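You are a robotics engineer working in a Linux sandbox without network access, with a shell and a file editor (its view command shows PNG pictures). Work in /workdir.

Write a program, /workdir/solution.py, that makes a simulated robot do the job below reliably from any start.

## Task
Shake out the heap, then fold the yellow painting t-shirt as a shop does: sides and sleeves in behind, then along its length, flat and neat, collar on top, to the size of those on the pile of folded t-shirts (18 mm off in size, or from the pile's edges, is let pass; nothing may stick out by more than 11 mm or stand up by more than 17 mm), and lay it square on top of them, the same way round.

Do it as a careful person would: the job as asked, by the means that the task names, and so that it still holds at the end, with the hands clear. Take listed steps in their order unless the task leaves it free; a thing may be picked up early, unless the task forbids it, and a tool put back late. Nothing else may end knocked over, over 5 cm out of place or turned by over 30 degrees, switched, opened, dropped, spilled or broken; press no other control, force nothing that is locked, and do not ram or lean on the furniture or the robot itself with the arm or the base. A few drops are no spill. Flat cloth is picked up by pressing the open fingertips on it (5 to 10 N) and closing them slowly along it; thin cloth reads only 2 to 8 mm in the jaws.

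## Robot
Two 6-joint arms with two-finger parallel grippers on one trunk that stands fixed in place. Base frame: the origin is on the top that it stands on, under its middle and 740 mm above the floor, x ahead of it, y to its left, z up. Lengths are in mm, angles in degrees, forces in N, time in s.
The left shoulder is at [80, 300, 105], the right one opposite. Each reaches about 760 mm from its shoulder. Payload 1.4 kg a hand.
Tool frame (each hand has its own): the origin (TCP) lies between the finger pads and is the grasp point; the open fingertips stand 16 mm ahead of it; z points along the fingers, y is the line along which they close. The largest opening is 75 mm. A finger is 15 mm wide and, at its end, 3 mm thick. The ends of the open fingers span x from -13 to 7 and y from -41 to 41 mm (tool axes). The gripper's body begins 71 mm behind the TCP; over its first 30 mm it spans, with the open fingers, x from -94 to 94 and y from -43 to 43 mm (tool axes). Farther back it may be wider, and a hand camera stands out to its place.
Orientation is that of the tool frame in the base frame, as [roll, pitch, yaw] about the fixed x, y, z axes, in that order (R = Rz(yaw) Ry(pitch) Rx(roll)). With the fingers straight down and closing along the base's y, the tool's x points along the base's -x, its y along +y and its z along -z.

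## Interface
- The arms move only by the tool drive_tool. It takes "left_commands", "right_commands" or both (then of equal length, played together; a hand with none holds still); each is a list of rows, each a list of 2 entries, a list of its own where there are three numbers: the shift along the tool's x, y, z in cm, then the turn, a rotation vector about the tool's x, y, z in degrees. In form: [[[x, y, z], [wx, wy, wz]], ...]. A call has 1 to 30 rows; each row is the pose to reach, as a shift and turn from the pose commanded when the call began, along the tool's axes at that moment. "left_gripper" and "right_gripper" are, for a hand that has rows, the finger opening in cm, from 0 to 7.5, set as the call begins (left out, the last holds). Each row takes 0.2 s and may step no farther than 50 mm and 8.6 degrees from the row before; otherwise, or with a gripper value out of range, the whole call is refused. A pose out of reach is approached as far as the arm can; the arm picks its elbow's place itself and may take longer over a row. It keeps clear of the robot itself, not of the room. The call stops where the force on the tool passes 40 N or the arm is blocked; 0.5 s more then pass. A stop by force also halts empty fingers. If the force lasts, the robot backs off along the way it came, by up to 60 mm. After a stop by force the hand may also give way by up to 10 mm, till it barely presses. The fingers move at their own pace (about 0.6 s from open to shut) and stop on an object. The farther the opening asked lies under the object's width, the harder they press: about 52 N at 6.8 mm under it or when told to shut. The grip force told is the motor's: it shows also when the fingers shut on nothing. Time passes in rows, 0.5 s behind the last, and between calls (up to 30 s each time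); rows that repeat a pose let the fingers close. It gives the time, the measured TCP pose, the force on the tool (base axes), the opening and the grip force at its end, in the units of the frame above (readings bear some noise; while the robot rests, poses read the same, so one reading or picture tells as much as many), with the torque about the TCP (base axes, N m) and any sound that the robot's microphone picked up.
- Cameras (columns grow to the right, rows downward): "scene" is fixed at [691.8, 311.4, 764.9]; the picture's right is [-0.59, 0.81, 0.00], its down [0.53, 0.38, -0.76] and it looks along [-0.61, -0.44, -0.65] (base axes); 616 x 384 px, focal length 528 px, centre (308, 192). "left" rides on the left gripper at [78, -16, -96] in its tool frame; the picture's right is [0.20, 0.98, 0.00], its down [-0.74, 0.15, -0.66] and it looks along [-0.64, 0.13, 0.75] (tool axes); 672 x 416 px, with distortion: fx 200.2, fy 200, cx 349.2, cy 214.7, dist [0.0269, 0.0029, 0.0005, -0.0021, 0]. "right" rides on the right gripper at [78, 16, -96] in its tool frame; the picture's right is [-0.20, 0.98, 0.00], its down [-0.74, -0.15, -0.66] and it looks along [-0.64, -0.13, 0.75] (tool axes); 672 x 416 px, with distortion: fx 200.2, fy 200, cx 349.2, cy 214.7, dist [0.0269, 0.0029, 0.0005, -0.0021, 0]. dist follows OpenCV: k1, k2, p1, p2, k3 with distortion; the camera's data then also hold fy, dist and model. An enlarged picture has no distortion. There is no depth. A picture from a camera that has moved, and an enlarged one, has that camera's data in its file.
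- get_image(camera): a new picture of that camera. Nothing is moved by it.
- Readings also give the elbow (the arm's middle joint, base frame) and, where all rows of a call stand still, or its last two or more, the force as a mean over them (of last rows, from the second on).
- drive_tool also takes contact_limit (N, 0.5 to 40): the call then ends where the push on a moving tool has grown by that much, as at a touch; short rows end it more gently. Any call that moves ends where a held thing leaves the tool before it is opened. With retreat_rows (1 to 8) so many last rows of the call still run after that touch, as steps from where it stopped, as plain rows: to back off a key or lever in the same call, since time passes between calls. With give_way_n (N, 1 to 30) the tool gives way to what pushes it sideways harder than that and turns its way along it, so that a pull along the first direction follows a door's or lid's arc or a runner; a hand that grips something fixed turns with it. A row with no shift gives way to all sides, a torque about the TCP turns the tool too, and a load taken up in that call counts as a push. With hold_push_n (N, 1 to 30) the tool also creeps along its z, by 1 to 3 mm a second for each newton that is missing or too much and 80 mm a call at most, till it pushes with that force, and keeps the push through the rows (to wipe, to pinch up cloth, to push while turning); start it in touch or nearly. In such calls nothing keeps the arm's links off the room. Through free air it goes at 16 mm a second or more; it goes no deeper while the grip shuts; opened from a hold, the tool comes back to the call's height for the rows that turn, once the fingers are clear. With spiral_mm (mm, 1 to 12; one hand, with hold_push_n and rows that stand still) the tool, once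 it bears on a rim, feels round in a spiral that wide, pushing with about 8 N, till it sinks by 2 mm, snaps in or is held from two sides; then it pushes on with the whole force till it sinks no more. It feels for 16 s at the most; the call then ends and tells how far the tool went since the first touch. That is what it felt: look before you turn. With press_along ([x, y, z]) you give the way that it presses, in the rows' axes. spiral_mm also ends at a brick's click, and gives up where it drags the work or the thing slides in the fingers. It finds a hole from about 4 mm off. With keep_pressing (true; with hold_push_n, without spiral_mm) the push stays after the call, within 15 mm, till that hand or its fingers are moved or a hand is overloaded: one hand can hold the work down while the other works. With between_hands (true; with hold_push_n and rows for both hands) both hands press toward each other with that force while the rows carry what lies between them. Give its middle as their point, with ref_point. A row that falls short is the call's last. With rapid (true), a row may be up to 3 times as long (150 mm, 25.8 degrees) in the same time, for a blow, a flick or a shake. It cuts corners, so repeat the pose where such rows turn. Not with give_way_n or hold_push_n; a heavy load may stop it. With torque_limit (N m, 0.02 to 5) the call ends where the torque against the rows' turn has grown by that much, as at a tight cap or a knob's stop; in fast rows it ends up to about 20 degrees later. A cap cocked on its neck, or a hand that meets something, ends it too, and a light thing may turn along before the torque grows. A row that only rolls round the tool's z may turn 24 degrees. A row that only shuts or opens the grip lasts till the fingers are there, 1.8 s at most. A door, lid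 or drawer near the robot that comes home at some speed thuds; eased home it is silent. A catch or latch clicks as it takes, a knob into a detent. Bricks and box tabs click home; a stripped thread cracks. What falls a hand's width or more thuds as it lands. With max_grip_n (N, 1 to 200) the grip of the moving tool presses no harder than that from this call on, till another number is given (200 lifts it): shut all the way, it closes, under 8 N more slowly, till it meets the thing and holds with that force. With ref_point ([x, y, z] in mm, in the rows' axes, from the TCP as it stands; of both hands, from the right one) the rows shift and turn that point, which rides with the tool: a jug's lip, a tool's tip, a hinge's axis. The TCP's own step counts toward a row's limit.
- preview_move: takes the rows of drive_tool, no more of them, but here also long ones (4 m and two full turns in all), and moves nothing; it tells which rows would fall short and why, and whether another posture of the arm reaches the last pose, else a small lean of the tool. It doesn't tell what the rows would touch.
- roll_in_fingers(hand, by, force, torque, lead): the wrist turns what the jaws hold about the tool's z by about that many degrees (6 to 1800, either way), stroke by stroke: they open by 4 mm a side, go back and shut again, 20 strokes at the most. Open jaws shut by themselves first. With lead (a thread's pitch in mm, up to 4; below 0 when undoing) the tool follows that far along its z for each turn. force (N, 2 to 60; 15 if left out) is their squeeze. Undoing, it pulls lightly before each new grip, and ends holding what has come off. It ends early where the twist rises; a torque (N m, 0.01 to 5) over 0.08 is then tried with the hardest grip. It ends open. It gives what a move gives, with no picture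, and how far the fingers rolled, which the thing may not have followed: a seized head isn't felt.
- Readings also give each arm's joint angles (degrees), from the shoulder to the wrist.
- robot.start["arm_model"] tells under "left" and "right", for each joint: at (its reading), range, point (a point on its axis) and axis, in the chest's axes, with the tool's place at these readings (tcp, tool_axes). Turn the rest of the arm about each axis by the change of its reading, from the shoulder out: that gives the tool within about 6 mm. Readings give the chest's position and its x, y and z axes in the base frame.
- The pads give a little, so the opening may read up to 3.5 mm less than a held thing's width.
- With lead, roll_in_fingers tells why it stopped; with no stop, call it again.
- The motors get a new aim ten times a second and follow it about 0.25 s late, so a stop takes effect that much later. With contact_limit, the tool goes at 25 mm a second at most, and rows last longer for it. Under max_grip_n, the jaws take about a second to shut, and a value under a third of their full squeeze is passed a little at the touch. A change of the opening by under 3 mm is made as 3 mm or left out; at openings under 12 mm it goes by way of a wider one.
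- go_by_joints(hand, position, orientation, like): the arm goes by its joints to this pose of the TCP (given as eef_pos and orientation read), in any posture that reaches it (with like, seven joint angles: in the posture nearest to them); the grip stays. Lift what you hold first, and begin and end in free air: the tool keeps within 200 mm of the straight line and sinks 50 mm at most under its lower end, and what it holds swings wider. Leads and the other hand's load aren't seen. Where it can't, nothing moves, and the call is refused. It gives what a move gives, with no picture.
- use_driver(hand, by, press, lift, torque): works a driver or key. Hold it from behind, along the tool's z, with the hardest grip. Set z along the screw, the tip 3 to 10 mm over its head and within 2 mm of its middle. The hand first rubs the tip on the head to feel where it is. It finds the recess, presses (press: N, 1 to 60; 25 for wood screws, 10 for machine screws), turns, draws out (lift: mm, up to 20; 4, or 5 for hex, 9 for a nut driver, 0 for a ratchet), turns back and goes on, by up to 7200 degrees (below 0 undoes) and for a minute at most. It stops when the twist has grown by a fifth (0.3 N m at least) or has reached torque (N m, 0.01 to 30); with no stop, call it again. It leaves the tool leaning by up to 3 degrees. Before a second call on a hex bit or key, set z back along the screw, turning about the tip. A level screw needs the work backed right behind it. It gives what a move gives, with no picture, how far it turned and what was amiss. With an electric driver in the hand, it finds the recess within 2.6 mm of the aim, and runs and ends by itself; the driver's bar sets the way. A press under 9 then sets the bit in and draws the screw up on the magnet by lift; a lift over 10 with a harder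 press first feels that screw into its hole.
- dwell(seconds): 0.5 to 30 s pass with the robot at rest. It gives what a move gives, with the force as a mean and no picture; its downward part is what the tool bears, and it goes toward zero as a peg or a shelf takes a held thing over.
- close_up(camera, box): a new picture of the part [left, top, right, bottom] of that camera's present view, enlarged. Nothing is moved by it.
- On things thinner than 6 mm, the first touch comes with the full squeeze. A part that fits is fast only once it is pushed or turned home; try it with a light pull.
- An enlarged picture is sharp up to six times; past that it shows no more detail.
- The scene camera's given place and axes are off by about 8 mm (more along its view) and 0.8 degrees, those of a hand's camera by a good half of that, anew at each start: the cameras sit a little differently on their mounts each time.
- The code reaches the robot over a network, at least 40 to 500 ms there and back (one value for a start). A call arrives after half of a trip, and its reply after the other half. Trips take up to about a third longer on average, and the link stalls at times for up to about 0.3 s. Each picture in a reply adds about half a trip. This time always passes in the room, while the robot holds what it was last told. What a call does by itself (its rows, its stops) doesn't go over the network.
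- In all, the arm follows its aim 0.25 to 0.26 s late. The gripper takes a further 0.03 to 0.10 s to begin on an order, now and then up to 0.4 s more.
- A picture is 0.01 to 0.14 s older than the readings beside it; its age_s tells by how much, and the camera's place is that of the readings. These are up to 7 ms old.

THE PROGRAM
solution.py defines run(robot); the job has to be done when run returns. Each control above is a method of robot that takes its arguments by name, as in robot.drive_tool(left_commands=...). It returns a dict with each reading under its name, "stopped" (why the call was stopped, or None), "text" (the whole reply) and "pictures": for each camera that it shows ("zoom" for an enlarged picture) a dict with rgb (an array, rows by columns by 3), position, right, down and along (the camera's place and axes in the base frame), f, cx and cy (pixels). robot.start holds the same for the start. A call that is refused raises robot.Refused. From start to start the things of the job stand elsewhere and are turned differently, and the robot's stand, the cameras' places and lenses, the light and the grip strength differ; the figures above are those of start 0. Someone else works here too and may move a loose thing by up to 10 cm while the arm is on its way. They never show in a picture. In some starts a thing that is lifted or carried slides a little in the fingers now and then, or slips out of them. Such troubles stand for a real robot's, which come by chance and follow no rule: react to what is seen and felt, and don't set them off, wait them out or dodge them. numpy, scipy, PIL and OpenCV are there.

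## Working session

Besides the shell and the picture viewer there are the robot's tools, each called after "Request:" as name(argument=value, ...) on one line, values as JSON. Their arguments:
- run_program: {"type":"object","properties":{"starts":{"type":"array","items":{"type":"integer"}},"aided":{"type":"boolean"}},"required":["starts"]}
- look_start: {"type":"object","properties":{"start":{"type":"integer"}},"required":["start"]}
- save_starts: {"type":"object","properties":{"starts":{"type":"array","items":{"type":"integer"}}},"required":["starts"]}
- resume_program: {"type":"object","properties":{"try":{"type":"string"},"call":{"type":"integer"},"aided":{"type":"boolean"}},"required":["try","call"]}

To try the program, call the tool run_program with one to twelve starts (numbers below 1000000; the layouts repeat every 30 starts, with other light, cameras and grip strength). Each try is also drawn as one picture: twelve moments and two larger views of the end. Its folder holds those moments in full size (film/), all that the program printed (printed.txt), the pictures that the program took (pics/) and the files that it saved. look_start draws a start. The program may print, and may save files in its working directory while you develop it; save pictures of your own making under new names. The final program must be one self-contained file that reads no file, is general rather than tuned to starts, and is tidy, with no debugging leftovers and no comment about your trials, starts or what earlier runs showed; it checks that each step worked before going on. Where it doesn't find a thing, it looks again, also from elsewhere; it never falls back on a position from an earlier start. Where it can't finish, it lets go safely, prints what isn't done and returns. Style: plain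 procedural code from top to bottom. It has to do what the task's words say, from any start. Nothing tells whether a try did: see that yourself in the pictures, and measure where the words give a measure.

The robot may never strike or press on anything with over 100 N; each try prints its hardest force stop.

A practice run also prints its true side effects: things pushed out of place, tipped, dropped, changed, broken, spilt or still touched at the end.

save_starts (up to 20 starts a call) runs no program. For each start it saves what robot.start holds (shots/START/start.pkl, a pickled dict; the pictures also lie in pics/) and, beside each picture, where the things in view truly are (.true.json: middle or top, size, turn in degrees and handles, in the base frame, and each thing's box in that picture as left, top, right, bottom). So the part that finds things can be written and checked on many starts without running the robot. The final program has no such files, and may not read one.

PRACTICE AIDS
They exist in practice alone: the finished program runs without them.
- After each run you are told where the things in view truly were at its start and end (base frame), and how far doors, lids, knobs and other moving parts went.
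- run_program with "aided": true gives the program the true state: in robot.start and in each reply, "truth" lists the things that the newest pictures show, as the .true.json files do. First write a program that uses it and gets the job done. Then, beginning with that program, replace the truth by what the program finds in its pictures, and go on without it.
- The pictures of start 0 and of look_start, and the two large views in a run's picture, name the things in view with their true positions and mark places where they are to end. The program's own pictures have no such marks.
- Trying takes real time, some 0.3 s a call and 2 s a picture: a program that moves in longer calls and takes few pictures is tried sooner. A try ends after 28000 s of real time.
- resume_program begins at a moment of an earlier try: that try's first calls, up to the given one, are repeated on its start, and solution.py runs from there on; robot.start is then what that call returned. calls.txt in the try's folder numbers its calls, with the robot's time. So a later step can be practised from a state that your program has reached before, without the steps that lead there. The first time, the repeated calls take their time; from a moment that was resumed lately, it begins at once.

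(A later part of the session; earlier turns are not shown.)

```bash
cd /workdir; cat tools/lib7.py tools/dev.py
```

```text
# ---------------------------------------------------------------- folding

HEM_X = 62
FULLER = 3.5  # the lower layers of a folded shirt reach this much past the outline of its top


def turn_over(h, p, jaw, shift):
    """Pinches the cloth's edge at p and turns it over in an arc that ends shift farther on."""
    yaw = hand_yaw(h, p + shift / 2, jaw)
    start = upright(h, p, yaw)
    if not pinch({h: (p, start)}, width=34):
        let_go([h])
        return False
    onward, radius = unit(shift), np.linalg.norm(shift) / 2
    end = easy_lean(h, np.r_[p + shift, 16], yaw, -25 * onward)
    arc = [{h: (np.r_[p + shift * (1 - np.cos(a)) / 2, 16 * a / np.pi + 0.75 * radius * np.sin(a)], between((p, start), (p, end), a / np.pi)[1])}
           for a in np.linspace(0, np.pi, 9)[1:]]
    arrived = move(*arc, step=25, swing=7, tag="arc")
    if not arrived:
        let_go([h])
        return True
    still([h], 1, grip=24, tag="open")
    move({h: (np.r_[p + shift + 28 * onward, 22], end)}, {h: (np.r_[p + shift + 40 * onward, 90], end)}, step=35, tag="off")
    return True


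def flip_in(h, frame, out, at, fold, rise=0):
    """Turns the edge that lies at (out, at) inward over a fold that far from the shirt's middle."""
    origin, (across, along) = frame[:2]
    outward = across if h == "left" else -across
    stand_aside(other(h))
    for bite in (6, 13, 20):
        log("flip", h, "out", round(out), "at", round(at), "fold", round(fold), "bite", bite)  #dev
        if turn_over(h, origin + (out - bite) * outward + at * along, heading(across), 2 * (fold - out + bite) * outward + rise * along):
            return True
    return False


def centre_line(mask, frame):
    """The frame from the hem along the middle of the waist, the cuffs and the collar, and the length up to the collar's points."""
    edge = even(outline(mask), 2)
    u, v = in_frame(edge, frame)
    hem, middle = np.median(v[(np.abs(u) < 60) & (v < 200)]), 0
    for _ in range(2):
        collar = [np.argmax(v - 1000 * (np.abs(u - middle - s * 58) > 42)) for s in (1, -1)]
        middle = u[collar].mean()
    at = [hem + 80, hem + 220, hem + 350, v[collar].mean()]
    sides = np.array([[side_at(u, v, s, place, reach) for s in (1, -1)] for place, reach in zip(at, (6, 6, 80))])
    middles = np.r_[sides @ [0.5, -0.5] * (sides.sum(1) < [228, 290, 999]), middle]
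    slope, offset = np.polyfit(at, middles, 1)
    return frame[0] + [offset + slope * hem, hem] @ frame[1], axes_along(heading(frame[1][1] + slope * frame[1][0])), at[-1] - hem


def fold_body(mask, frame, fold):
    """Turns in the body's sides and draws the shirt clear of the table's edge; gives the new outline and frame, and whether it went well."""
    u, v = in_frame(even(outline(mask), 2), frame)
    for h, s in zip(HANDS, (1, -1)):
        flip_in(h, frame, side_at(u, v, s, 62), 62, fold)
    origin, axes = frame[:2]
    h = "right" if origin[1] > -20 else "left"
    stand_aside(other(h))
    slide(h, origin + 70 * axes[1], (HEM_X - origin[0]) * axes[1])
    for attempt in range(2):
        S["name"] = "body"  #dev
        mask = look(z=8)[1]
        frame = centre_line(mask, frame)
        u, v = in_frame(even(outline(mask), 2), frame)
        out = {h: (side_at(u, v, s, 65, 65), s) for h, s in zip(HANDS, (1, -1))}
        sprung = [h for h in HANDS if out[h][0] > fold + 20]
        log("body", np.int32(frame[0]), round(heading(frame[1][1])), "len", round(frame[2]), [[round(side_at(u, v, s, at)) for at in range(10, 260, 40)] for s in (1, -1)], sprung)  #dev
        if frame[2] < 458 - 3 * S["polished"] or (sprung and attempt):
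            return mask, frame, False
        if not sprung:
            return mask, frame, True
        for h in sprung:
            at = np.clip(v[np.argmax(out[h][1] * u - 1000 * (v > 110))], 55, 90)
            flip_in(h, frame, side_at(u, v, out[h][1], at), at, fold - 6)


def fold_sleeves(mask, frame, half_width):
    """Turns in both sleeves, the second so as to make up the width; gives the new outline."""
    fold = half_width
    for h, s in zip(HANDS, (1, -1)):
        for attempt in range(2):
            edge = even(outline(mask), 2)
            u, v = in_frame(edge, frame)
            k = np.argmax(np.where((v > 250) & (v < 430) & (edge[:, 0] < 532), s * u + 0.2 * (v - 330), -999))
            if s * u[k] < 150:
                break
            flip_in(h, frame, s * u[k], v[k], fold + 5, 15)
            S["name"] = "sleeve" if h == "left" else "sides"  #dev
            mask = look(OVERVIEW if h == "left" else CLOSE, 13)[1]
        u, v = in_frame(even(outline(mask), 2), frame)
        reached = [side_at(u, v, s, at) for at in range(240, 421, 30)]
        log("sleeve", h, round(fold), np.int32(reached))  #dev
        fold = np.clip(2 * half_width - np.mean(reached), half_width - 7, half_width + 7)
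    return mask


def standing_out(mask, box):
    """How far the outline stands out over the box's sides and over its ends."""
    return np.abs(in_frame(outline(mask), box)).max(1) - box[2]


def upper_box(mask, frame):
    """The box round that half of the narrowed shirt which comes to lie on top."""
    return fit_box(mask & (in_frame(cells(), frame)[1] > 205))


def shoulder_grips(mask, box):
    centre, axes, half = box
    u, v = in_frame(even(outline(mask), 2), box)
    at = min(half[1] - 45, 525 - centre[0])
    grips = {h: (centre + [s * (side_at(u, v, s, at) - 8), at] @ axes, heading(axes[0])) for h, s in zip(HANDS, (1, -1))}
    return grips if room_for(grips) else None


def fold_length(mask, box, wanted):
    """Takes the narrowed shirt by its shoulders, draws it up and away, and lays the collar end back over the hem."""
    centre, (across, along), half = box
    u, v = in_frame(even(outline(mask), 2), box)
    hem = np.median(v[(np.abs(u) < 60) & (v < -150)])
    length, apart, angle = half[1] - hem, np.clip(half[0] - 17, 78, 92), heading(along)

    def hands(x, z, lean, run=(1, 0)):
        """Both hands on the shoulders, leaning apart so that they have room; run is the way that the cloth runs into them."""
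        middle = centre + (x - centre[0]) / along[0] * along
        return {h: (np.r_[middle + s * apart * across + s * skew * run[0] * along, z + s * skew * run[1]],
                    leaning(angle - 90 * s, lean * along - 26 * s * across)) for h, s in zip(HANDS, (1, -1))}
    for bite in (10, 18, 26):
        left, right = (max(side_at(v, u, 1, s * (half[0] - 12), 5), side_at(v, u, 1, s * (apart - 10), 5) - 16) - bite for s in (1, -1))
        held, skew = (left + right) / 2, (left - right) / 2
        x = (centre + held * along)[0]
        if len(pinch({h: (p[:2], R) for h, (p, R) in hands(x, 0, 0).items()}, 2, 40)) == 2:
            break
        let_go(HANDS)
    else:
        return False
    top, reach, held = 222, 585, held - hem
    end = reach + top - 121 + 2 * (length - held - wanted)
    log("length", round(length), "held", round(held), "skew", round(skew), "end", round(end))  #dev
    ok = move(hands(x + 3, 40, 8), hands(reach - 15, 130, 20, (0.5, 0.8)), hands(reach, top, 28, (0, 1)), step=28, hold=1, tag="raise")
    ok = ok and move(hands(end + top - 15, top, 28, (0, 1)), hands(end + 0.65 * top, 0.8 * top, 28, (-0.4, 0.9)),
                     hands(end + 0.3 * top, 0.45 * top, 28, (-0.9, 0.4)), hands(end + 15, 55, 28, (-1, 0)), hands(end, 28, 28, (-1, 0)), step=28, tag="over")
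    if not ok:
        let_go(HANDS)
        return False
    still(HANDS, 1, grip=24, tag="open")
    move(hands(end - 28, 30, 25), hands(end - 32, 100, 15), step=35, tag="off")
    return True


# ---------------------------------------------------------------- the pile

def photo_from(place, points, weights):
    """A picture from the left hand with its camera at that place, turned so as to see the points as well as it can."""
    pic = S["mount"]
    angles = np.stack(np.meshgrid(np.arange(-20, 61, 10), np.arange(114, 155, 8), np.arange(-130, -59, 10)), -1).reshape(-1, 3)
    R = Rot.from_euler("ZYZ", angles, degrees=True).as_matrix()
    q, margin = ik("left", place - R @ pic["position"], R)
    u, v = project(pic, (points - place) @ R + pic["position"])
    hidden = cv2.dilate(np.pad(pic["blocked"][1:-1, 1:-1], 1, constant_values=True).astype(np.uint8), disc(12))
    seen = hidden[np.clip(v, 0, 415).astype(int), np.clip(u, 0, 671).astype(int)] == 0
    score = (seen - np.hypot(u - pic["cx"], v - pic["cy"]) / 1500) @ weights / weights.sum() - 10 * (margin < 5) - 10 * (q[:, 0] > 30)
    swing_to({"left": q[np.argmax(score)]}, grip=75, hold=2, tag="pile")
    return photo("left")


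def pile_photos(box):
    """Two pictures from right above opposite corners of the pile, so that each of its sides is seen edge-on."""
    centre, axes, half = box
    steps = np.stack(np.meshgrid(*[np.linspace(-1, 1, 7)] * 2), -1).reshape(-1, 2)
    points = np.c_[centre + (steps * (half + 20)) @ axes, np.full(len(steps), PILE_TOP)]
    return [photo_from(np.r_[centre + s * (half - 5) @ axes, 400], points, 0.25 + ((s * steps).max(1) > 0.6)) for s in (-1, 1)]


def footprint(pics, is_it, z):
    """The outline of a thing of one colour whose underside lies at that height."""
    yes, no = np.zeros(SHAPE, bool), np.zeros(SHAPE, bool)
    for pic in pics:
        rgb, free = plan_view(pic, z)
        own = fill(cv2.morphologyEx(np.uint8(is_it(rgb.astype(float)) & free), cv2.MORPH_CLOSE, disc(2)))
        yes, no = yes | own, no | (free & ~own)
    return fill(yes & ~no)


def corner_reach(mask, box):
    """How far the outline reaches, across and along, near each of the box's corners."""
    u, v = in_frame(even(outline(mask), 2), box)
    return np.array([(side_at(u, v, su, sv * (box[2][1] - 48), 14), side_at(v, u, sv, su * (box[2][0] - 45), 14)) for su, sv in CORNERS])


CORNERS = np.array([(1, 1), (-1, 1), (1, -1), (-1, -1)])


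def find_pile():
    """Measures the top shirt of the pile, first where it was seen last, else all over the table's left half."""
    stand_aside("right")
    boxes = [S["pile"]] if "pile" in S else []
    boxes += [(np.array([340., y]), axes_along(0), np.array([110., 120])) for y in (400, 560, 250)]
    for attempt in range(6):
        if not boxes:
            break
        box = boxes.pop(0)
        pics = pile_photos(box)
        mask = footprint(pics, is_red, PILE_TOP - 12)
        if area(mask) < 8000:
            continue
        found = fit_box(mask)
        dev_pile(pics, found)  #dev
        if np.linalg.norm(found[0] - box[0]) < 30 and area(mask) > 35000:
            S.update(pile=found, pile_seen_from=box, pile_reach=corner_reach(mask, found))
            S["pile_edge"] = found[0][1] - found[2] @ np.abs(found[1][:, 1])
            return True
        boxes.insert(0, (found[0], found[1], box[2]))
    return False


def drag_on(box):
    """Takes the folded shirt by the middle of its left edge and draws it up onto the pile, steering it like a trailer."""
    centre, (across, _), half = box
    out, side, trail = half[0] - 17, S["pile"][1][0], 184
    start, end = centre + out * across, S["pile"][0] + (out + 4) * side

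    def grip(p, direction, z):
        return {"left": (np.r_[p, z], leaning(heading(direction) - 90, -15 * direction))}
    if not pinch({"left": (start, grip(start, across, 0)["left"][1])}, 5, 50):
        let_go(["left"])
        return False
    a, b = start - trail * across, end - trail * side
    k = np.linalg.norm(b - a) / 3
    knots = np.array([a, a + k * across, b - k * side, b])
    stations = [grip(start + 5 * across, across, 45 + support(start))]
    for s in np.linspace(0, 1, 15)[1:]:
        direction = unit(np.array([(1 - s) ** 2, 2 * s * (1 - s), s * s]) @ np.diff(knots, axis=0))
        p = np.array([(1 - s) ** 3, 3 * s * (1 - s) ** 2, 3 * s * s * (1 - s), s ** 3]) @ knots + trail * direction
        stations.append(grip(p, direction, np.interp(np.linalg.norm(end - p), [0, 15, 60, 170, 250, 380], [55, 70, 95, 130, 130, 70])))
    if not move(*stations, step=24, hold=1, tag="drag"):
        let_go(["left"])
        return False
    still(["left"], 1, grip=44, tag="open")
    move(grip(end + 6 * side, side, 90), grip(end + 10 * side, side, 150), step=30, tag="off")
    return True


def look_on_pile():
    """The outline of the shirt on the pile, and by how much it reaches past the pile near each corner."""
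    pics = pile_photos(S["pile_seen_from"])
    mask = footprint(pics, is_yellow, PILE_TOP + 6)
    errors = corner_reach(mask, S["pile"]) - S["pile_reach"] if area(mask) > 5000 else np.full((4, 2), -999)
    dev_on_pile(pics, mask, errors)  #dev
    return mask, errors


def pat(places):
    """Presses the folded shirt down at these places, given across and along from the pile's middle."""
    centre, axes, _ = S["pile"]
    for n, place in enumerate(places):
        p = centre + place @ axes
        R = upright("left", p, hand_yaw("left", p, heading(axes[0])))
        if n == 0:
            swing_to({"left": (np.r_[p, PILE_TOP + 80], R)}, grip=36, tag="over")
        step_through(*[{"left": (np.r_[p, PILE_TOP + z], R)} for z in (62, 62, 30, 14, 6, 3, 3, 20, 62)], tag="pat")
        tr()  #dev


def settle_on_pile():
    """Strokes out the corners that fall short, pats the fold flat and gives how far off the shirt then lies (under 1 is fine)."""
    centre, axes, half = S["pile"]
    S["name"] = "dragged"  #dev
    mask, errors = look_on_pile()
    if np.abs(errors).max() > 60:
        return 9
    for corner, reach, error in zip(CORNERS, S["pile_reach"], errors):
        if corner[1] < 0 and error.min() < -12:
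            shift = (corner * np.clip(-error, 0, 35)) @ axes
            log("nudge", corner, shift.round())  #dev
            slide("left", centre + (corner * (reach + error - 32)) @ axes, shift, 8, heading(shift) + 90)
    left, right = S["pile_reach"][:2] + errors[:2] - [42, 20]
    pat([left, (left + right * [-1, 1]) / 2, right * [-1, 1], np.array([half[0] - 40, 0])])
    S["name"] = "patted"  #dev
    mask, errors = look_on_pile()
    box = fit_box(mask)
    return max(np.abs(errors).max() / 17, 2 * np.abs(box[2] - half - FULLER).max() / 16, standing_out(mask, box).max() / 11)


# ---------------------------------------------------------------- the job

def lay_anew(grips):
    """Shakes the folds out again by grips on the shirt's top, and tells how it then lies."""
    laid = spread_out(grips, 0, "top") if grips else "heap"
    return "top" if laid == "out" else laid


def fold_once(laid, leeway):
    """One go at shaking out and folding; gives the folded shirt's box, or else None and how the shirt now lies."""
    half = S["pile"][2] + FULLER
    flat = flatten(laid)
    if not flat:
        return None, "lost"
    mask, frame, ok = fold_body(*flat, half[0] - 7)
    if not ok:
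        S["polished"] += 1
        return None, lay_anew(take_pair(mask, *cuffs(mask, frame), 0)[1])
    mask = fold_sleeves(mask, frame, half[0] - 4)
    box = upper_box(mask, frame)
    log("STRIP", np.int32(box[0]), round(heading(box[1][1])), np.int32(2 * box[2]), standing_out(mask, box).round())  #dev
    if abs(2 * box[2][0] + 8 - 2 * half[0]) > 14 * leeway or standing_out(mask, box)[0] > 11 * leeway:
        return None, lay_anew(shoulder_grips(mask, box))
    if not fold_length(mask, box, 2 * half[1] - 6):
        return None, "heap"
    S["name"] = "length"  #dev
    rgb, mask = look(CLOSE, 15)
    box = fit_box(mask)
    log("PACKET", np.int32(box[0]), round(heading(box[1][1])), np.int32(2 * box[2]), standing_out(mask, box).round(), paint_area(rgb, mask))  #dev
    if 2 * np.abs(box[2] - half).max() > 16 * leeway or standing_out(mask, box).max() > 12 * leeway:
        return None, "heap"
    return box, "folded"


def run(robot):
    begin(robot)
    set_up_cameras()
    if not find_pile():
        print("Not done: the pile of folded t-shirts was not found.")
        return
    laid = "heap"
    while laid != "lost":
        try:
            box, laid = fold_once(laid, 2.5)
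            if box and find_pile():
                drag_on(box)
                log("RESULT", settle_on_pile(), S["last"]["clock"])
                if S["last"]["clock"] > 260:
                    break
                laid, S["held"], S["polished"] = "heap", {}, 0
                shake_by_one(look(LEFTWARD, 45)[1])
        except (robot.Refused, ValueError, TypeError, IndexError):
            import traceback  #dev
            log(traceback.format_exc())  #dev
            settle(HANDS)
            let_go(HANDS)
            laid = "heap"
    log("END", S["last"]["clock"], time.strftime("%X"))  #dev


import time, pickle, os


def log(*a):
    with open("log.txt", "a") as f:
        print(*a, file=f)


def start_no():
    return int(os.getcwd().split("start")[-1].split("_")[0])


def dev_begin(robot):
    S.update(t0=time.time(), name="x")
    if "arm_model" not in robot.start:
        robot.start["arm_model"] = pickle.load(open("/workdir/shots/%d/start.pkl" % (start_no() % 30), "rb"))["arm_model"]


def show(tag=""):
    r = S["last"]
    s = "%s t=%.1f/%.0f" % (tag, r["clock"], time.time() - S["t0"])
    for h in HANDS:
        p, R = pose(h)
        if np.abs(p - S.get("p" + h, 0)).max() > .8 or abs(r[h + "_opening"] - S.get("o" + h, 0)) > .8:
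            s += " | %s %s e%s/%.0f tilt%.0f F%s o%.1f g%.0f" % (h[0], p.round().astype(int), (S["cmd"][h][0] - p).round().astype(int), np.degrees(np.linalg.norm(rotvec(S["cmd"][h][1].T @ R))), np.degrees(np.arccos(-R[2, 2])), np.round(r[h + "_ft_force"]).astype(int), r[h + "_opening"], r[h + "_finger_force"])
        S["p" + h], S["o" + h] = p, r[h + "_opening"]
    s += " c%.0f" % clearance({h: joints(h) for h in HANDS})
    log(s, "STOP " + str(r["stopped"]) if r["stopped"] else "")
    extra = [l for l in r["text"].splitlines() if not l.startswith(("stops so far", "left_", "right_", "left joints", "right joints", "clock", "chest", "truth"))]
    if extra:
        log("     NOTE", " ".join(extra)[:300])


def truth(name="yellow"):
    t = [x for x in S["last"].get("truth") or [] if name in x["name"]]
    return t[0] if t else None


def tr():
    t = truth()
    if t is not None:
        log("   T", np.int32(t["own_corners"]).tolist(), np.int32(t["neck"]).tolist(), t["lies_open"], t["top_z"])


def keep(name, thing):
    S["n"] = S.get("n", 0) + 1
    pickle.dump(thing, open("%02d_%s.pkl" % (S["n"], name), "wb"))


def zoom_at(pic, box, z=15):
    h = pic["cam"]
    x, y = np.meshgrid(box[:2], box[2:])
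    u, v = project(pic, np.c_[x.ravel(), y.ravel(), [z] * 4])
    rect = [int(max(u.min(), 0)), int(max(v.min(), 0)), int(min(u.max(), 672)), int(min(v.max(), 416))]
    return correct(h, prepare(h, S["robot"].close_up(camera=h, box=rect)["pictures"]["zoom"]), False)


def dev_look(pics, z):
    name = S["name"]
    rgb, mask = merge(pics, z)
    keep(name, (pics, S["last"].get("truth"), dict(S["held"])))
    if name in ("sides", "length") and hasattr(S["robot"], "__dict__") and not S.get("dry"):
        box = (50, 580, -190, 110) if name == "sides" else (180, 520, -200, 120)
        pickle.dump(([zoom_at(p, box) for p in pics], box, z, pics), open("%02d_st_%s.pkl" % (S["n"], name), "wb"))
    cv2.imwrite("%02d_%s.png" % (S["n"], name), rgb[20:350, 150:550, ::-1])
    log("VIEW", S["n"], name, "area %.2f" % (area(mask) / 175000), "t", S["last"]["clock"])
    tr()


def dev_pile(pics, box):
    t = truth("red")
    keep("pile", (pics, S["last"].get("truth"), box))
    log("PILE", box[0].round(), round(heading(box[1][1]), 1), 2 * box[2].round(1), "true", t and (t["centre"], t["yaw"] - 90))


def dev_on_pile(pics, mask, errors):
    keep(S["name"], (pics, S["last"].get("truth"), S["pile"], S["pile_reach"]))
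    c = S["pile"][0]
    rgb, free = plan_view(pics[0], 58)
    box = (c + (CORNERS[[0, 1, 3, 2]] * S["pile"][2]) @ S["pile"][1])
    cv2.polylines(rgb, [np.int32(np.round(to_cell(box)))], True, (0, 0, 255), 1)
    if area(mask) > 5000:
        cv2.polylines(rgb, [np.int32(to_cell(outline(mask)))], True, (255, 255, 255), 1)
        b = fit_box(mask)
        log("ONPILE", S["name"], np.int32(errors).tolist(), "size", np.int32(2 * b[2]), "off", np.int32(in_frame(b[0], S["pile"])), round(heading(b[1][1]) - heading(S["pile"][1][1]), 1), "out", standing_out(mask, b).round())
    cv2.imwrite("%02d_%s.png" % (S["n"], S["name"]), cv2.getRectSubPix(rgb[..., ::-1].copy(), (220, 181), tuple(map(float, to_cell(c)))))
    tr()
    t, r = truth(), truth("red")
    if t and r:
        log("   TC", np.int32(in_frame(np.array(t["corners"]), (np.array(r["centre"][:2]), axes_along(r["yaw"] - 90))).T).tolist(), "red", r["centre"], r["yaw"] - 90, "top", t["top_z"])
```

```bash
cd /workdir; for s in 47 48 49 50 51 53 54 55 56 57 58 59; do echo "=== $s"; grep -E "^(VIEW|half|paint|flaws|body|sleeve|STRIP|length|PACKET|PILE|ONPILE|   TC|nudge|RESULT|Traceback|END|shift)|STOP" runs/025_start$s/log.txt | cut -c1-220; done
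```

```text
=== 47
PILE [355. 437.] 4.7 [205.6 228.2] true ([357.0, 429.0, 31.0], 4.0)
PILE [355. 437.] 4.1 [206.8 228.4] true ([357.0, 429.0, 31.0], 4.0)
VIEW 3 heap area 0.15 t 24.0
VIEW 4 one area 0.24 t 48.5
half 247 out 0
VIEW 5 corners area 0.33 t 77.2
half 245 out 0
VIEW 6 corners area 0.46 t 108.1
half 146 in -15
VIEW 7 in area 0.90 t 138.8
paint 1212.0
half 169 out -64
VIEW 8 side area 0.77 t 167.1
half 136 in -15
VIEW 9 in area 0.74 t 197.1
half 193 out 0
VIEW 10 corners area 0.76 t 226.7
shift [210. 176.] [-55.   0.]
VIEW 11 corners area 0.76 t 241.8
half 173 out 0
VIEW 12 corners area 0.61 t 271.3
half 248 out 0
VIEW 13 corners area 0.62 t 301.9
half 179 in -15
END 328.7 16:56:52
=== 48
PILE [347. 401.] -6.1 [199.8 234.6] true ([343.0, 411.0, 31.0], -7.0)
VIEW 2 heap area 0.15 t 22.3
VIEW 3 one area 0.33 t 49.4
half 209 out 0
VIEW 4 corners area 0.73 t 79.9
half 159 in -15
VIEW 5 in area 0.88 t 114.6
paint 868.0
half 207 out -102
VIEW 6 side area 0.79 t 147.2
shift [380.  88.] [ 0. 65.]
VIEW 7 side area 0.80 t 163.8
half 154 in -15
VIEW 8 in area 0.80 t 198.1
paint 0.0
flaws [160 161 164 171] [75 47] x0 92 422 1.8 2 [ 1.2 -1.2  0.5  2.8  1.6  0.2]
half 247 out -2
VIEW 9 top area 0.71 t 227.7
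half 167 in -15
VIEW 10 in area 0.90 t 261.0
paint 0.0
flaws [175 174 174 175] [62 40] x0 132 438 0.2 -3 [-0.  -0.   0.5  0.2  0.2  0.3]
VIEW 11 body area 0.62 t 315.9
body [ 60 -50] 2 len 451 [[98, 97, 97, 96, 93, 94, 157], [67, 92, 80, 84, 86, 102, 149]] []
half 229 out 0
END 343.2 16:54:11
=== 49
PILE [343. 426.] -2.1 [196.6 233.6] true ([339.0, 429.0, 31.0], -6.0)
VIEW 2 heap area 0.14 t 16.0
VIEW 3 one area 0.27 t 38.8
half 184 out 0
VIEW 4 corners area 0.41 t 62.1
half 263 out 0
VIEW 5 corners area 0.46 t 87.4
half 172 in -15
VIEW 6 in area 0.72 t 115.0
paint 0.0
flaws [178 189 182 176] [-9 -2] x0 179 382 1.0 -8 [-0.2  1.3 22.   0.9  0.9  0.8]
half 199 out 0
VIEW 7 top area 0.49 t 139.2
half 215 out 0
VIEW 8 corners area 0.71 t 166.2
shift [ 254. -216.] [-55.   0.]
VIEW 9 corners area 0.74 t 180.4
shift [ 224. -202.] [-55.   0.]
VIEW 10 corners area 0.73 t 193.6
half 148 in -15
VIEW 11 in area 0.73 t 222.2
paint 0.0
flaws [145 147 154 157] [30 56] x0 102 418 4.2 5 [ 2.3 -2.1  0.7  3.1  3.9  0.5]
half 238 out 0
VIEW 12 top area 0.69 t 247.0
half 171 in -15
VIEW 13 in area 0.88 t 275.0
paint 0.0
flaws [167 170 172 171] [62 51] x0 136 452 0.0 5 [ 0.5 -0.4  0.4 -1.2  0.   0.5]
VIEW 14 body area 0.59 t 312.3
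body [ 60 -25] 5 len 449 [[77, 83, 86, 86, 88, 90, 164], [81, 81, 80, 83, 86, 99, 141]] []
half 253 out 0
END 334.0 16:53:49
=== 50
PILE [383. 340.] -0.2 [165.2 235.6] true ([378.0, 331.0, 31.0], -4.0)
PILE [380. 325.] -2.4 [200.4 233.4] true ([378.0, 331.0, 31.0], -4.0)
VIEW 3 heap area 0.14 t 24.5
VIEW 4 one area 0.30 t 49.0
half 202 out -27
VIEW 5 corners area 0.61 t 76.2
VIEW 6 corners area 0.62 t 93.8
half 171 in -50
VIEW 7 in area 0.81 t 131.4
paint 468.0
half 210 out -105
VIEW 8 side area 0.74 t 160.5
shift [382.  56.] [ 0. 65.]
VIEW 9 side area 0.78 t 175.5
half 151 in -50
VIEW 10 in area 0.76 t 206.2
paint 0.0
flaws [150 160 160 168] [48 29] x0 135 412 2.2 -3 [ 2.  -1.6  0.7  1.9  2.   0.3]
half 245 out -70
VIEW 11 top area 0.46 t 234.5
half 171 in -50
VIEW 12 in area 0.81 t 265.0
paint 0.0
flaws [172 172 175 173] [32 46] x0 162 415 0.0 6 [ 0.2 -0.1  0.7 -0.4  0.   0.6]
VIEW 13 body area 0.59 t 307.8
body [ 71 -76] 6 len 463 [[80, 79, 82, 82, 83, 86, 101], [80, 82, 83, 81, 80, 94, 125]] []
VIEW 14 sleeve area 0.51 t 324.6
sleeve left 100 [88 88 87 88 87 88 91]
VIEW 15 sides area 0.46 t 341.6
sleeve right 107 [ 91  93  98 104 108 109 107]
STRIP [398 -52] 1 [188 253] [  7. 213.]
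length 455 held 433 skew 7 end 262
VIEW 16 length area 0.28 t 363.4
PACKET [356 -61] -3 [224 241] [9. 7.] 444.0
PILE [380. 324.] -3.2 [199.8 233. ] true ([377.0, 331.0, 31.0], -4.0)
ONPILE dragged [[12, -44], [45, 24], [0, 2], [26, -26]] size [206 246] off [-29   4] 83.1 out [31. 23.]
   TC [[-104, 149], [114, 55], [62, -112], [-205, 31]] red [377.0, 331.0, 31.0] -4.0 top 87.0
nudge [-1 -1] [-27.   2.]
ONPILE patted [[16, -37], [44, 25], [0, 1], [23, -25]] size [200 258] off [-26   3] 85.2 out [36. 16.]
   TC [[-108, 148], [121, 44], [61, -112], [-205, 30]] red [377.0, 331.0, 31.0] -4.0 top 79.0
RESULT 3.2524346878280075 416.9
END 416.9 16:58:02
=== 51
PILE [379. 389.] -10.1 [200.8 235.4] true ([379.0, 379.0, 31.0], -11.0)
PILE [378. 387.] -11.6 [203. 234.] true ([379.0, 379.0, 31.0], -11.0)
VIEW 3 heap area 0.16 t 19.2
VIEW 4 one area 0.29 t 41.0
half 234 out -14
VIEW 5 corners area 0.34 t 63.6
half 158 out 0
VIEW 6 corners area 0.66 t 89.6
half 169 in -15
VIEW 7 in area 0.87 t 119.3
paint 920.0
half 179 out -74
VIEW 8 side area 0.72 t 145.3
half 161 in -15
VIEW 9 in area 0.72 t 172.9
paint 0.0
flaws [152 150 155 160] [82 31] x0 104 409 3.7 0 [ 1.9 -2.1  0.7  3.7  3.4  0. ]
half 235 out -16
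VIEW 10 top area 0.73 t 195.5
half 196 in -15
VIEW 11 in area 0.87 t 223.2
paint 0.0
flaws [169 172 175 176] [83 22] x0 139 444 0.0 -10 [ 0.3 -0.   1.  -0.9  0.   1. ]
VIEW 12 body area 0.75 t 262.9
body [73 24] -7 len 475 [[108, 107, 110, 110, 110, 118, 130], [94, 102, 111, 116, 122, 135, 145]] []
VIEW 13 sleeve area 0.65 t 278.6
sleeve left 101 [113 112 110 107 104 102 100]
VIEW 14 sides area 0.56 t 292.9
sleeve right 95 [101 103 103 103 104 104 105]
STRIP [408 -16] -10 [212 268] [  8. 205.]
length 465 held 440 skew -4 end 266
VIEW 15 length area 0.28 t 311.8
PACKET [347 -14] -14 [219 233] [6. 7.] 572.0
PILE [379. 389.] -10.3 [202.  234.4] true ([379.0, 379.0, 31.0], -11.0)
ONPILE dragged [[25, -4], [13, 8], [14, 6], [-2, 6]] size [223 239] off [5 0] -1.2 out [7. 5.]
   TC [[94, 96], [99, -85], [-122, -103], [-124, 116]] red [383.0, 402.0, 31.0] -11.0 top 88.0
ONPILE patted [[23, 2], [9, 11], [13, 3], [-1, 6]] size [222 239] off [5 1] -0.1 out [3. 7.]
   TC [[99, 95], [99, -85], [-122, -103], [-123, 119]] red [383.0, 402.0, 31.0] -11.0 top 79.0
RESULT 1.3588018259136556 353.2
END 353.2 16:56:17
=== 53
PILE [360. 371.] 21.2 [204.6 234.2] true ([359.0, 364.0, 31.0], 21.0)
PILE [361. 369.] 21.5 [204.  232.2] true ([359.0, 364.0, 31.0], 21.0)
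VIEW 3 heap area 0.15 t 27.6
VIEW 4 one area 0.22 t 54.9
half 209 out -22
VIEW 5 corners area 0.38 t 85.9
half 258 out -71
VIEW 6 corners area 0.63 t 115.7
half 185 in -38
VIEW 7 in area 0.76 t 149.8
paint 592.0
half 153 out -48
VIEW 8 side area 0.69 t 180.6
half 146 in -38
VIEW 9 in area 0.76 t 212.6
paint 0.0
flaws [154 163 166 177] [77 22] x0 124 413 2.0 -7 [ 1.6 -0.9  1.   2.7  1.8  0.7]
half 230 out -43
VIEW 10 top area 0.68 t 242.3
half 171 in -38
VIEW 11 in area 0.82 t 274.6
paint 0.0
flaws [175 176 176 173] [30 34] x0 158 415 0.2 2 [ 0.1  0.   0.7 -0.1  0.2  0.2]
VIEW 12 body area 0.60 t 319.1
body [ 70 -28] 2 len 445 [[82, 99, 92, 94, 99, 101, 139], [87, 92, 87, 86, 87, 92, 151]] []
half 241 out -54
END 346.2 16:54:47
=== 54
PILE [378. 388.] 0.2 [202.8 226.6] true ([375.0, 373.0, 31.0], 0.0)
PILE [378. 386.] 1.8 [207.  225.8] true ([375.0, 373.0, 31.0], 0.0)
VIEW 3 heap area 0.15 t 19.0
VIEW 4 one area 0.26 t 40.7
half 201 out 0
VIEW 5 corners area 0.59 t 66.4
half 136 in -15
VIEW 6 in area 0.71 t 94.2
half 231 out 0
VIEW 7 corners area 0.81 t 119.2
half 170 in -15
VIEW 8 in area 0.86 t 147.0
paint 1004.0
half 178 out -73
VIEW 9 side area 0.74 t 172.3
half 141 in -15
VIEW 10 in area 0.70 t 199.1
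half 237 out -3
VIEW 11 corners area 0.77 t 224.3
VIEW 12 corners area 0.77 t 233.9
VIEW 13 corners area 0.77 t 243.7
half 146 in -15
VIEW 14 in area 0.79 t 271.9
paint 0.0
flaws [167 167 168 173] [52 33] x0 116 409 2.2 2 [ 0.6 -0.8  0.7  3.6  2.   0.2]
half 254 out -20
VIEW 15 top area 0.65 t 295.5
half 169 in -15
VIEW 16 in area 0.89 t 322.1
paint 0.0
flaws [171 171 176 175] [61 39] x0 138 443 0.0 -1 [ 0.2  0.   0.6 -0.7  0.   0.1]
VIEW 17 body area 0.64 t 354.9
body [65 -6] 1 len 448 [[93, 95, 97, 100, 103, 107, 124], [80, 88, 92, 96, 104, 113, 152]] []
half 253 out -19
END 376.0 16:59:09
=== 55
PILE [331. 327.] -6.8 [185.8 236.8] true ([333.0, 325.0, 31.0], -16.0)
PILE [335. 324.] -15.1 [195.6 224.2] true ([333.0, 325.0, 31.0], -16.0)
VIEW 3 heap area 0.14 t 19.9
VIEW 4 one area 0.22 t 42.1
half 183 out -28
VIEW 5 corners area 0.30 t 65.2
half 255 out -100
VIEW 6 corners area 0.60 t 90.4
half 180 out -25
VIEW 7 corners area 0.60 t 114.0
half 175 in -70
VIEW 8 in area 0.77 t 148.2
paint 876.0
VIEW 9 one area 0.35 t 170.4
half 244 out -89
VIEW 10 corners area 0.65 t 194.1
half 167 in -70
VIEW 11 in area 0.76 t 221.6
paint 756.0
half 194 out -89
VIEW 12 side area 0.69 t 246.9
shift [328.  92.] [ 0. 65.]
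VIEW 13 side area 0.72 t 260.2
half 147 in -70
VIEW 14 in area 0.74 t 291.7
paint 0.0
flaws [157 153 156 177] [64 46] x0 149 410 3.7 1 [ 1.7 -1.9  0.5  1.   3.3  0.1]
half 255 out -100
VIEW 15 top area 0.62 t 316.5
half 171 in -70
END 340.2 16:58:56
=== 56
PILE [392. 437.] 9.9 [194.  229.4] true ([390.0, 431.0, 31.0], 9.0)
PILE [393. 438.] 10.7 [199. 227.] true ([390.0, 431.0, 31.0], 9.0)
VIEW 3 heap area 0.14 t 19.0
VIEW 4 one area 0.23 t 41.4
half 188 out 0
VIEW 5 corners area 0.64 t 64.5
half 167 in -15
VIEW 6 in area 0.87 t 93.3
paint 640.0
half 203 out -98
VIEW 7 side area 0.69 t 118.3
shift [324.  86.] [-82. 106.]
VIEW 8 side area 0.75 t 132.2
VIEW 9 one area 0.31 t 155.2
half 245 out 0
VIEW 10 corners area 0.51 t 177.1
half 198 out 0
VIEW 11 corners area 0.64 t 202.4
half 199 out 0
VIEW 12 corners area 0.43 t 228.6
half 235 out 0
VIEW 13 corners area 0.56 t 253.2
half 164 in -15
VIEW 14 in area 0.82 t 280.5
paint 0.0
flaws [164 166 162 160] [57 38] x0 140 437 0.9 -1 [ 1.2 -1.   0.6 -0.4  0.8  0.1]
half 235 out 0
VIEW 15 top area 0.72 t 303.4
half 174 in -15
END 332.6 17:00:21
=== 57
PILE [372. 428.] 17.9 [203.8 230.8] true ([368.0, 417.0, 31.0], 17.0)
PILE [372. 427.] 18.2 [205.  230.4] true ([368.0, 417.0, 31.0], 17.0)
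VIEW 3 heap area 0.15 t 25.3
VIEW 4 one area 0.24 t 51.2
half 196 out 0
VIEW 5 corners area 0.31 t 78.8
half 219 out 0
VIEW 6 corners area 0.63 t 108.4
half 176 in -15
VIEW 7 in area 0.83 t 140.3
paint 928.0
half 142 out -37
VIEW 8 side area 0.67 t 169.1
half 161 in -15
VIEW 9 in area 0.70 t 200.8
paint 0.0
flaws [155 154 148 162] [67 34] x0 103 400 3.0 -8 [ 2.1 -2.1  0.6  4.5  2.7  0.8]
half 259 out -11
VIEW 10 top area 0.68 t 229.4
half 169 in -15
VIEW 11 in area 0.88 t 264.8
paint 0.0
flaws [170 168 170 170] [50 51] x0 128 452 0.3 0 [ 0.5 -0.6  0.4 -0.6  0.3  0. ]
VIEW 12 body area 0.63 t 303.9
body [ 57 -14] 0 len 459 [[84, 98, 97, 98, 100, 103, 110], [91, 91, 86, 85, 89, 101, 123]] []
VIEW 13 sleeve area 0.56 t 321.4
sleeve left 102 [105 105 103 102  95  91  97]
VIEW 14 sides area 0.48 t 339.1
sleeve right 104 [95 96 93 92 94 92 94]
STRIP [384 -10] -2 [196 248] [ 12. 206.]
length 449 held 426 skew 4 end 268
VIEW 15 length area 0.25 t 361.5
PACKET [367  -8] -4 [206 223] [6. 5.] 576.0
PILE [372. 427.] 18.0 [204.  229.6] true ([368.0, 417.0, 31.0], 17.0)
ONPILE dragged [[31, 15], [-1, 35], [12, -19], [-6, -26]] size [227 222] off [11 22] 9.8 out [7. 9.]
   TC [[-88, 143], [117, 118], [104, -70], [-95, -69]] red [365.0, 423.0, 31.0] 19.0 top 82.0
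nudge [ 1 -1] [-18.  -6.]
nudge [-1 -1] [-23. -14.]
ONPILE patted [[33, 15], [-2, 27], [12, -12], [-4, -22]] size [227 228] off [12 21] 10.3 out [ 5. 10.]
   TC [[-88, 143], [120, 120], [105, -76], [-96, -70]] red [365.0, 422.0, 31.0] 19.0 top 77.0
RESULT 1.9525266990916752 428.0
END 428.0 17:02:08
=== 58
PILE [393. 394.] 6.6 [200.4 236.4] true ([393.0, 401.0, 31.0], 6.0)
PILE [395. 395.] 6.7 [198.6 236.4] true ([393.0, 401.0, 31.0], 6.0)
VIEW 3 heap area 0.15 t 23.1
VIEW 4 one area 0.26 t 52.1
half 201 out 0
VIEW 5 corners area 0.29 t 77.9
half 226 out 0
VIEW 6 corners area 0.57 t 106.6
half 170 in -15
VIEW 7 in area 0.86 t 137.2
paint 340.0
half 181 out -76
VIEW 8 side area 0.74 t 164.1
shift [350. 100.] [ 0. 65.]
VIEW 9 side area 0.77 t 178.4
half 138 in -15
VIEW 10 in area 0.72 t 209.5
paint 0.0
flaws [138 143 160 176] [70 36] x0 93 408 5.0 -4 [ 3.  -1.5  0.6  3.9  4.5  0.4]
half 243 out -6
VIEW 11 top area 0.64 t 236.3
half 182 in -15
VIEW 12 in area 0.84 t 265.0
paint 0.0
flaws [163 179 179 176] [31 23] x0 138 435 0.1 1 [ 0.9  0.3  0.9 -0.1  0.1  0.1]
VIEW 13 body area 0.61 t 301.5
body [ 62 -50] 5 len 456 [[98, 94, 97, 97, 96, 96, 97], [68, 73, 79, 85, 92, 131, 145]] []
VIEW 14 sleeve area 0.55 t 322.9
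sleeve left 99 [ 99 105 103 103  98  90  80]
VIEW 15 sides area 0.48 t 339.0
sleeve right 100 [ 99 100  99 100 102  99  94]
STRIP [389 -23] 3 [195 249] [  4. 206.]
length 447 held 420 skew 9 end 265
VIEW 16 length area 0.24 t 364.7
PACKET [343 -27] 0 [183 233] [11.  8.] 276.0
PILE [394. 395.] 6.7 [200. 236.] true ([393.0, 401.0, 31.0], 6.0)
ONPILE dragged [[-25, -41], [45, -3], [-39, -47], [50, -24]] size [212 204] off [-46   1] 28.9 out [29. 13.]
   TC [[-129, 124], [78, 45], [32, -76], [-150, -73]] red [392.0, 405.0, 31.0] 7.0 top 91.0
nudge [ 1 -1] [-39.  31.]
nudge [-1 -1] [-24.  -3.]
ONPILE patted [[-22, -39], [46, -7], [-21, -34], [48, -4]] size [214 229] off [-48  -7] 35.4 out [29. 10.]
   TC [[-131, 129], [70, 53], [26, -86], [-157, -83]] red [391.0, 408.0, 31.0] 5.0 top 79.0
RESULT 2.8339387383338086 423.1
END 423.1 17:02:53
=== 59
PILE [332. 378.] 17.2 [197.2 231.4] true ([334.0, 375.0, 31.0], 16.0)
VIEW 2 heap area 0.14 t 14.8
VIEW 3 one area 0.27 t 37.2
half 179 out 0
VIEW 4 corners area 0.52 t 61.6
half 147 in -21
VIEW 5 in area 0.92 t 87.9
paint 828.0
VIEW 6 one area 0.35 t 109.8
half 254 out -49
VIEW 7 corners area 0.44 t 131.9
half 170 in -21
VIEW 8 in area 0.83 t 160.0
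paint 1016.0
half 174 out -69
VIEW 9 side area 0.74 t 189.3
half 149 in -21
VIEW 10 in area 0.79 t 217.2
paint 0.0
flaws [155 152 162 188] [89 40] x0 86 425 2.7 -3 [ 1.8 -1.4  0.5  2.5  2.4  0.3]
half 243 out -38
VIEW 11 top area 0.71 t 240.1
half 168 in -21
VIEW 12 in area 0.87 t 266.6
paint 0.0
flaws [171 171 174 174] [27 41] x0 138 438 0.2 5 [ 0.2 -0.1  0.8 -0.3  0.1  0.5]
VIEW 13 body area 0.61 t 302.3
body [ 64 -24] 3 len 468 [[80, 86, 90, 93, 95, 97, 100], [88, 91, 94, 95, 95, 93, 102]] []
VIEW 14 sleeve area 0.55 t 316.8
sleeve left 98 [101 102 102 103 101  96  98]
VIEW 15 sides area 0.49 t 331.5
sleeve right 95 [92 90 88 85 86 93 96]
STRIP [396  -1] 1 [191 259] [ 14. 209.]
length 461 held 441 skew -5 end 262
VIEW 16 length area 0.25 t 350.1
PACKET [354  -9] -1 [200 230] [1. 6.] 520.0
PILE [334. 379.] 17.2 [195.6 230.2] true ([334.0, 375.0, 31.0], 16.0)
ONPILE dragged [[-2, 3], [35, 1], [-11, -37], [36, -11]] size [221 207] off [-19   9] 4.8 out [19. 13.]
   TC [[-123, 107], [48, 122], [105, -39], [-148, -52]] red [334.0, 375.0, 31.0] 17.0 top 99.0
nudge [ 1 -1] [-37.   0.]
ONPILE patted [[0, 7], [27, 9], [-8, -25], [41, -5]] size [220 217] off [-18   9] 6.4 out [20. 14.]
   TC [[-126, 121], [56, 119], [108, -42], [-151, -51]] red [334.0, 375.0, 31.0] 17.0 top 84.0
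RESULT 2.420556963138498 395.4
END 395.4 17:00:27
```

```bash
cd /workdir; W=170 F=1 L=12 python tools/sheet.py 025 47 48 49 50 51 53; cp view/a.png view/a1.png; W=170 F=1 L=12 python tools/sheet.py 025 54 55 56 57 58 59; cp view/a.png view/a2.png; cat tools/sheet.py
```

```text
"""sheet.py run [starts] : one row of plan views per start"""
import sys,glob,cv2,numpy as np,os
run=sys.argv[1];W=int(os.environ.get('W',200));first=int(os.environ.get('F',0));last=int(os.environ.get('L',99))
ds=sorted(glob.glob(f'/workdir/runs/{run}_start*'),key=lambda d:int(d.split('start')[-1].split('_')[0]))
if sys.argv[2:]: ds=[d for d in ds if d.split('start')[-1].split('_')[0] in sys.argv[2:]]
rows=[]
for d in ds:
    fs=sorted(glob.glob(d+'/[0-9][0-9]_*.png'));fs=fs[first:last]
    r=[]
    for f in fs:
        im=cv2.imread(f);im=cv2.resize(im,(W,int(W*.825)),interpolation=cv2.INTER_AREA)
        cv2.putText(im,d.split('start')[-1]+' '+os.path.basename(f)[:-4],(2,11),0,.4,(0,0,0),3);cv2.putText(im,d.split('start')[-1]+' '+os.path.basename(f)[:-4],(2,11),0,.4,(255,255,255),1);r.append(im)
    rows.append(r)
if os.environ.get('C'):
    c=int(os.environ['C']);a=sum(rows,[]);rows=[a[i:i+c] for i in range(0,len(a),c)]
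n=max(map(len,rows));z=np.zeros((int(W*.825),W,3),np.uint8)
cv2.imwrite('/workdir/view/a.png',np.vstack([np.hstack(r+[z]*(n-len(r))) for r in rows if r]))
```

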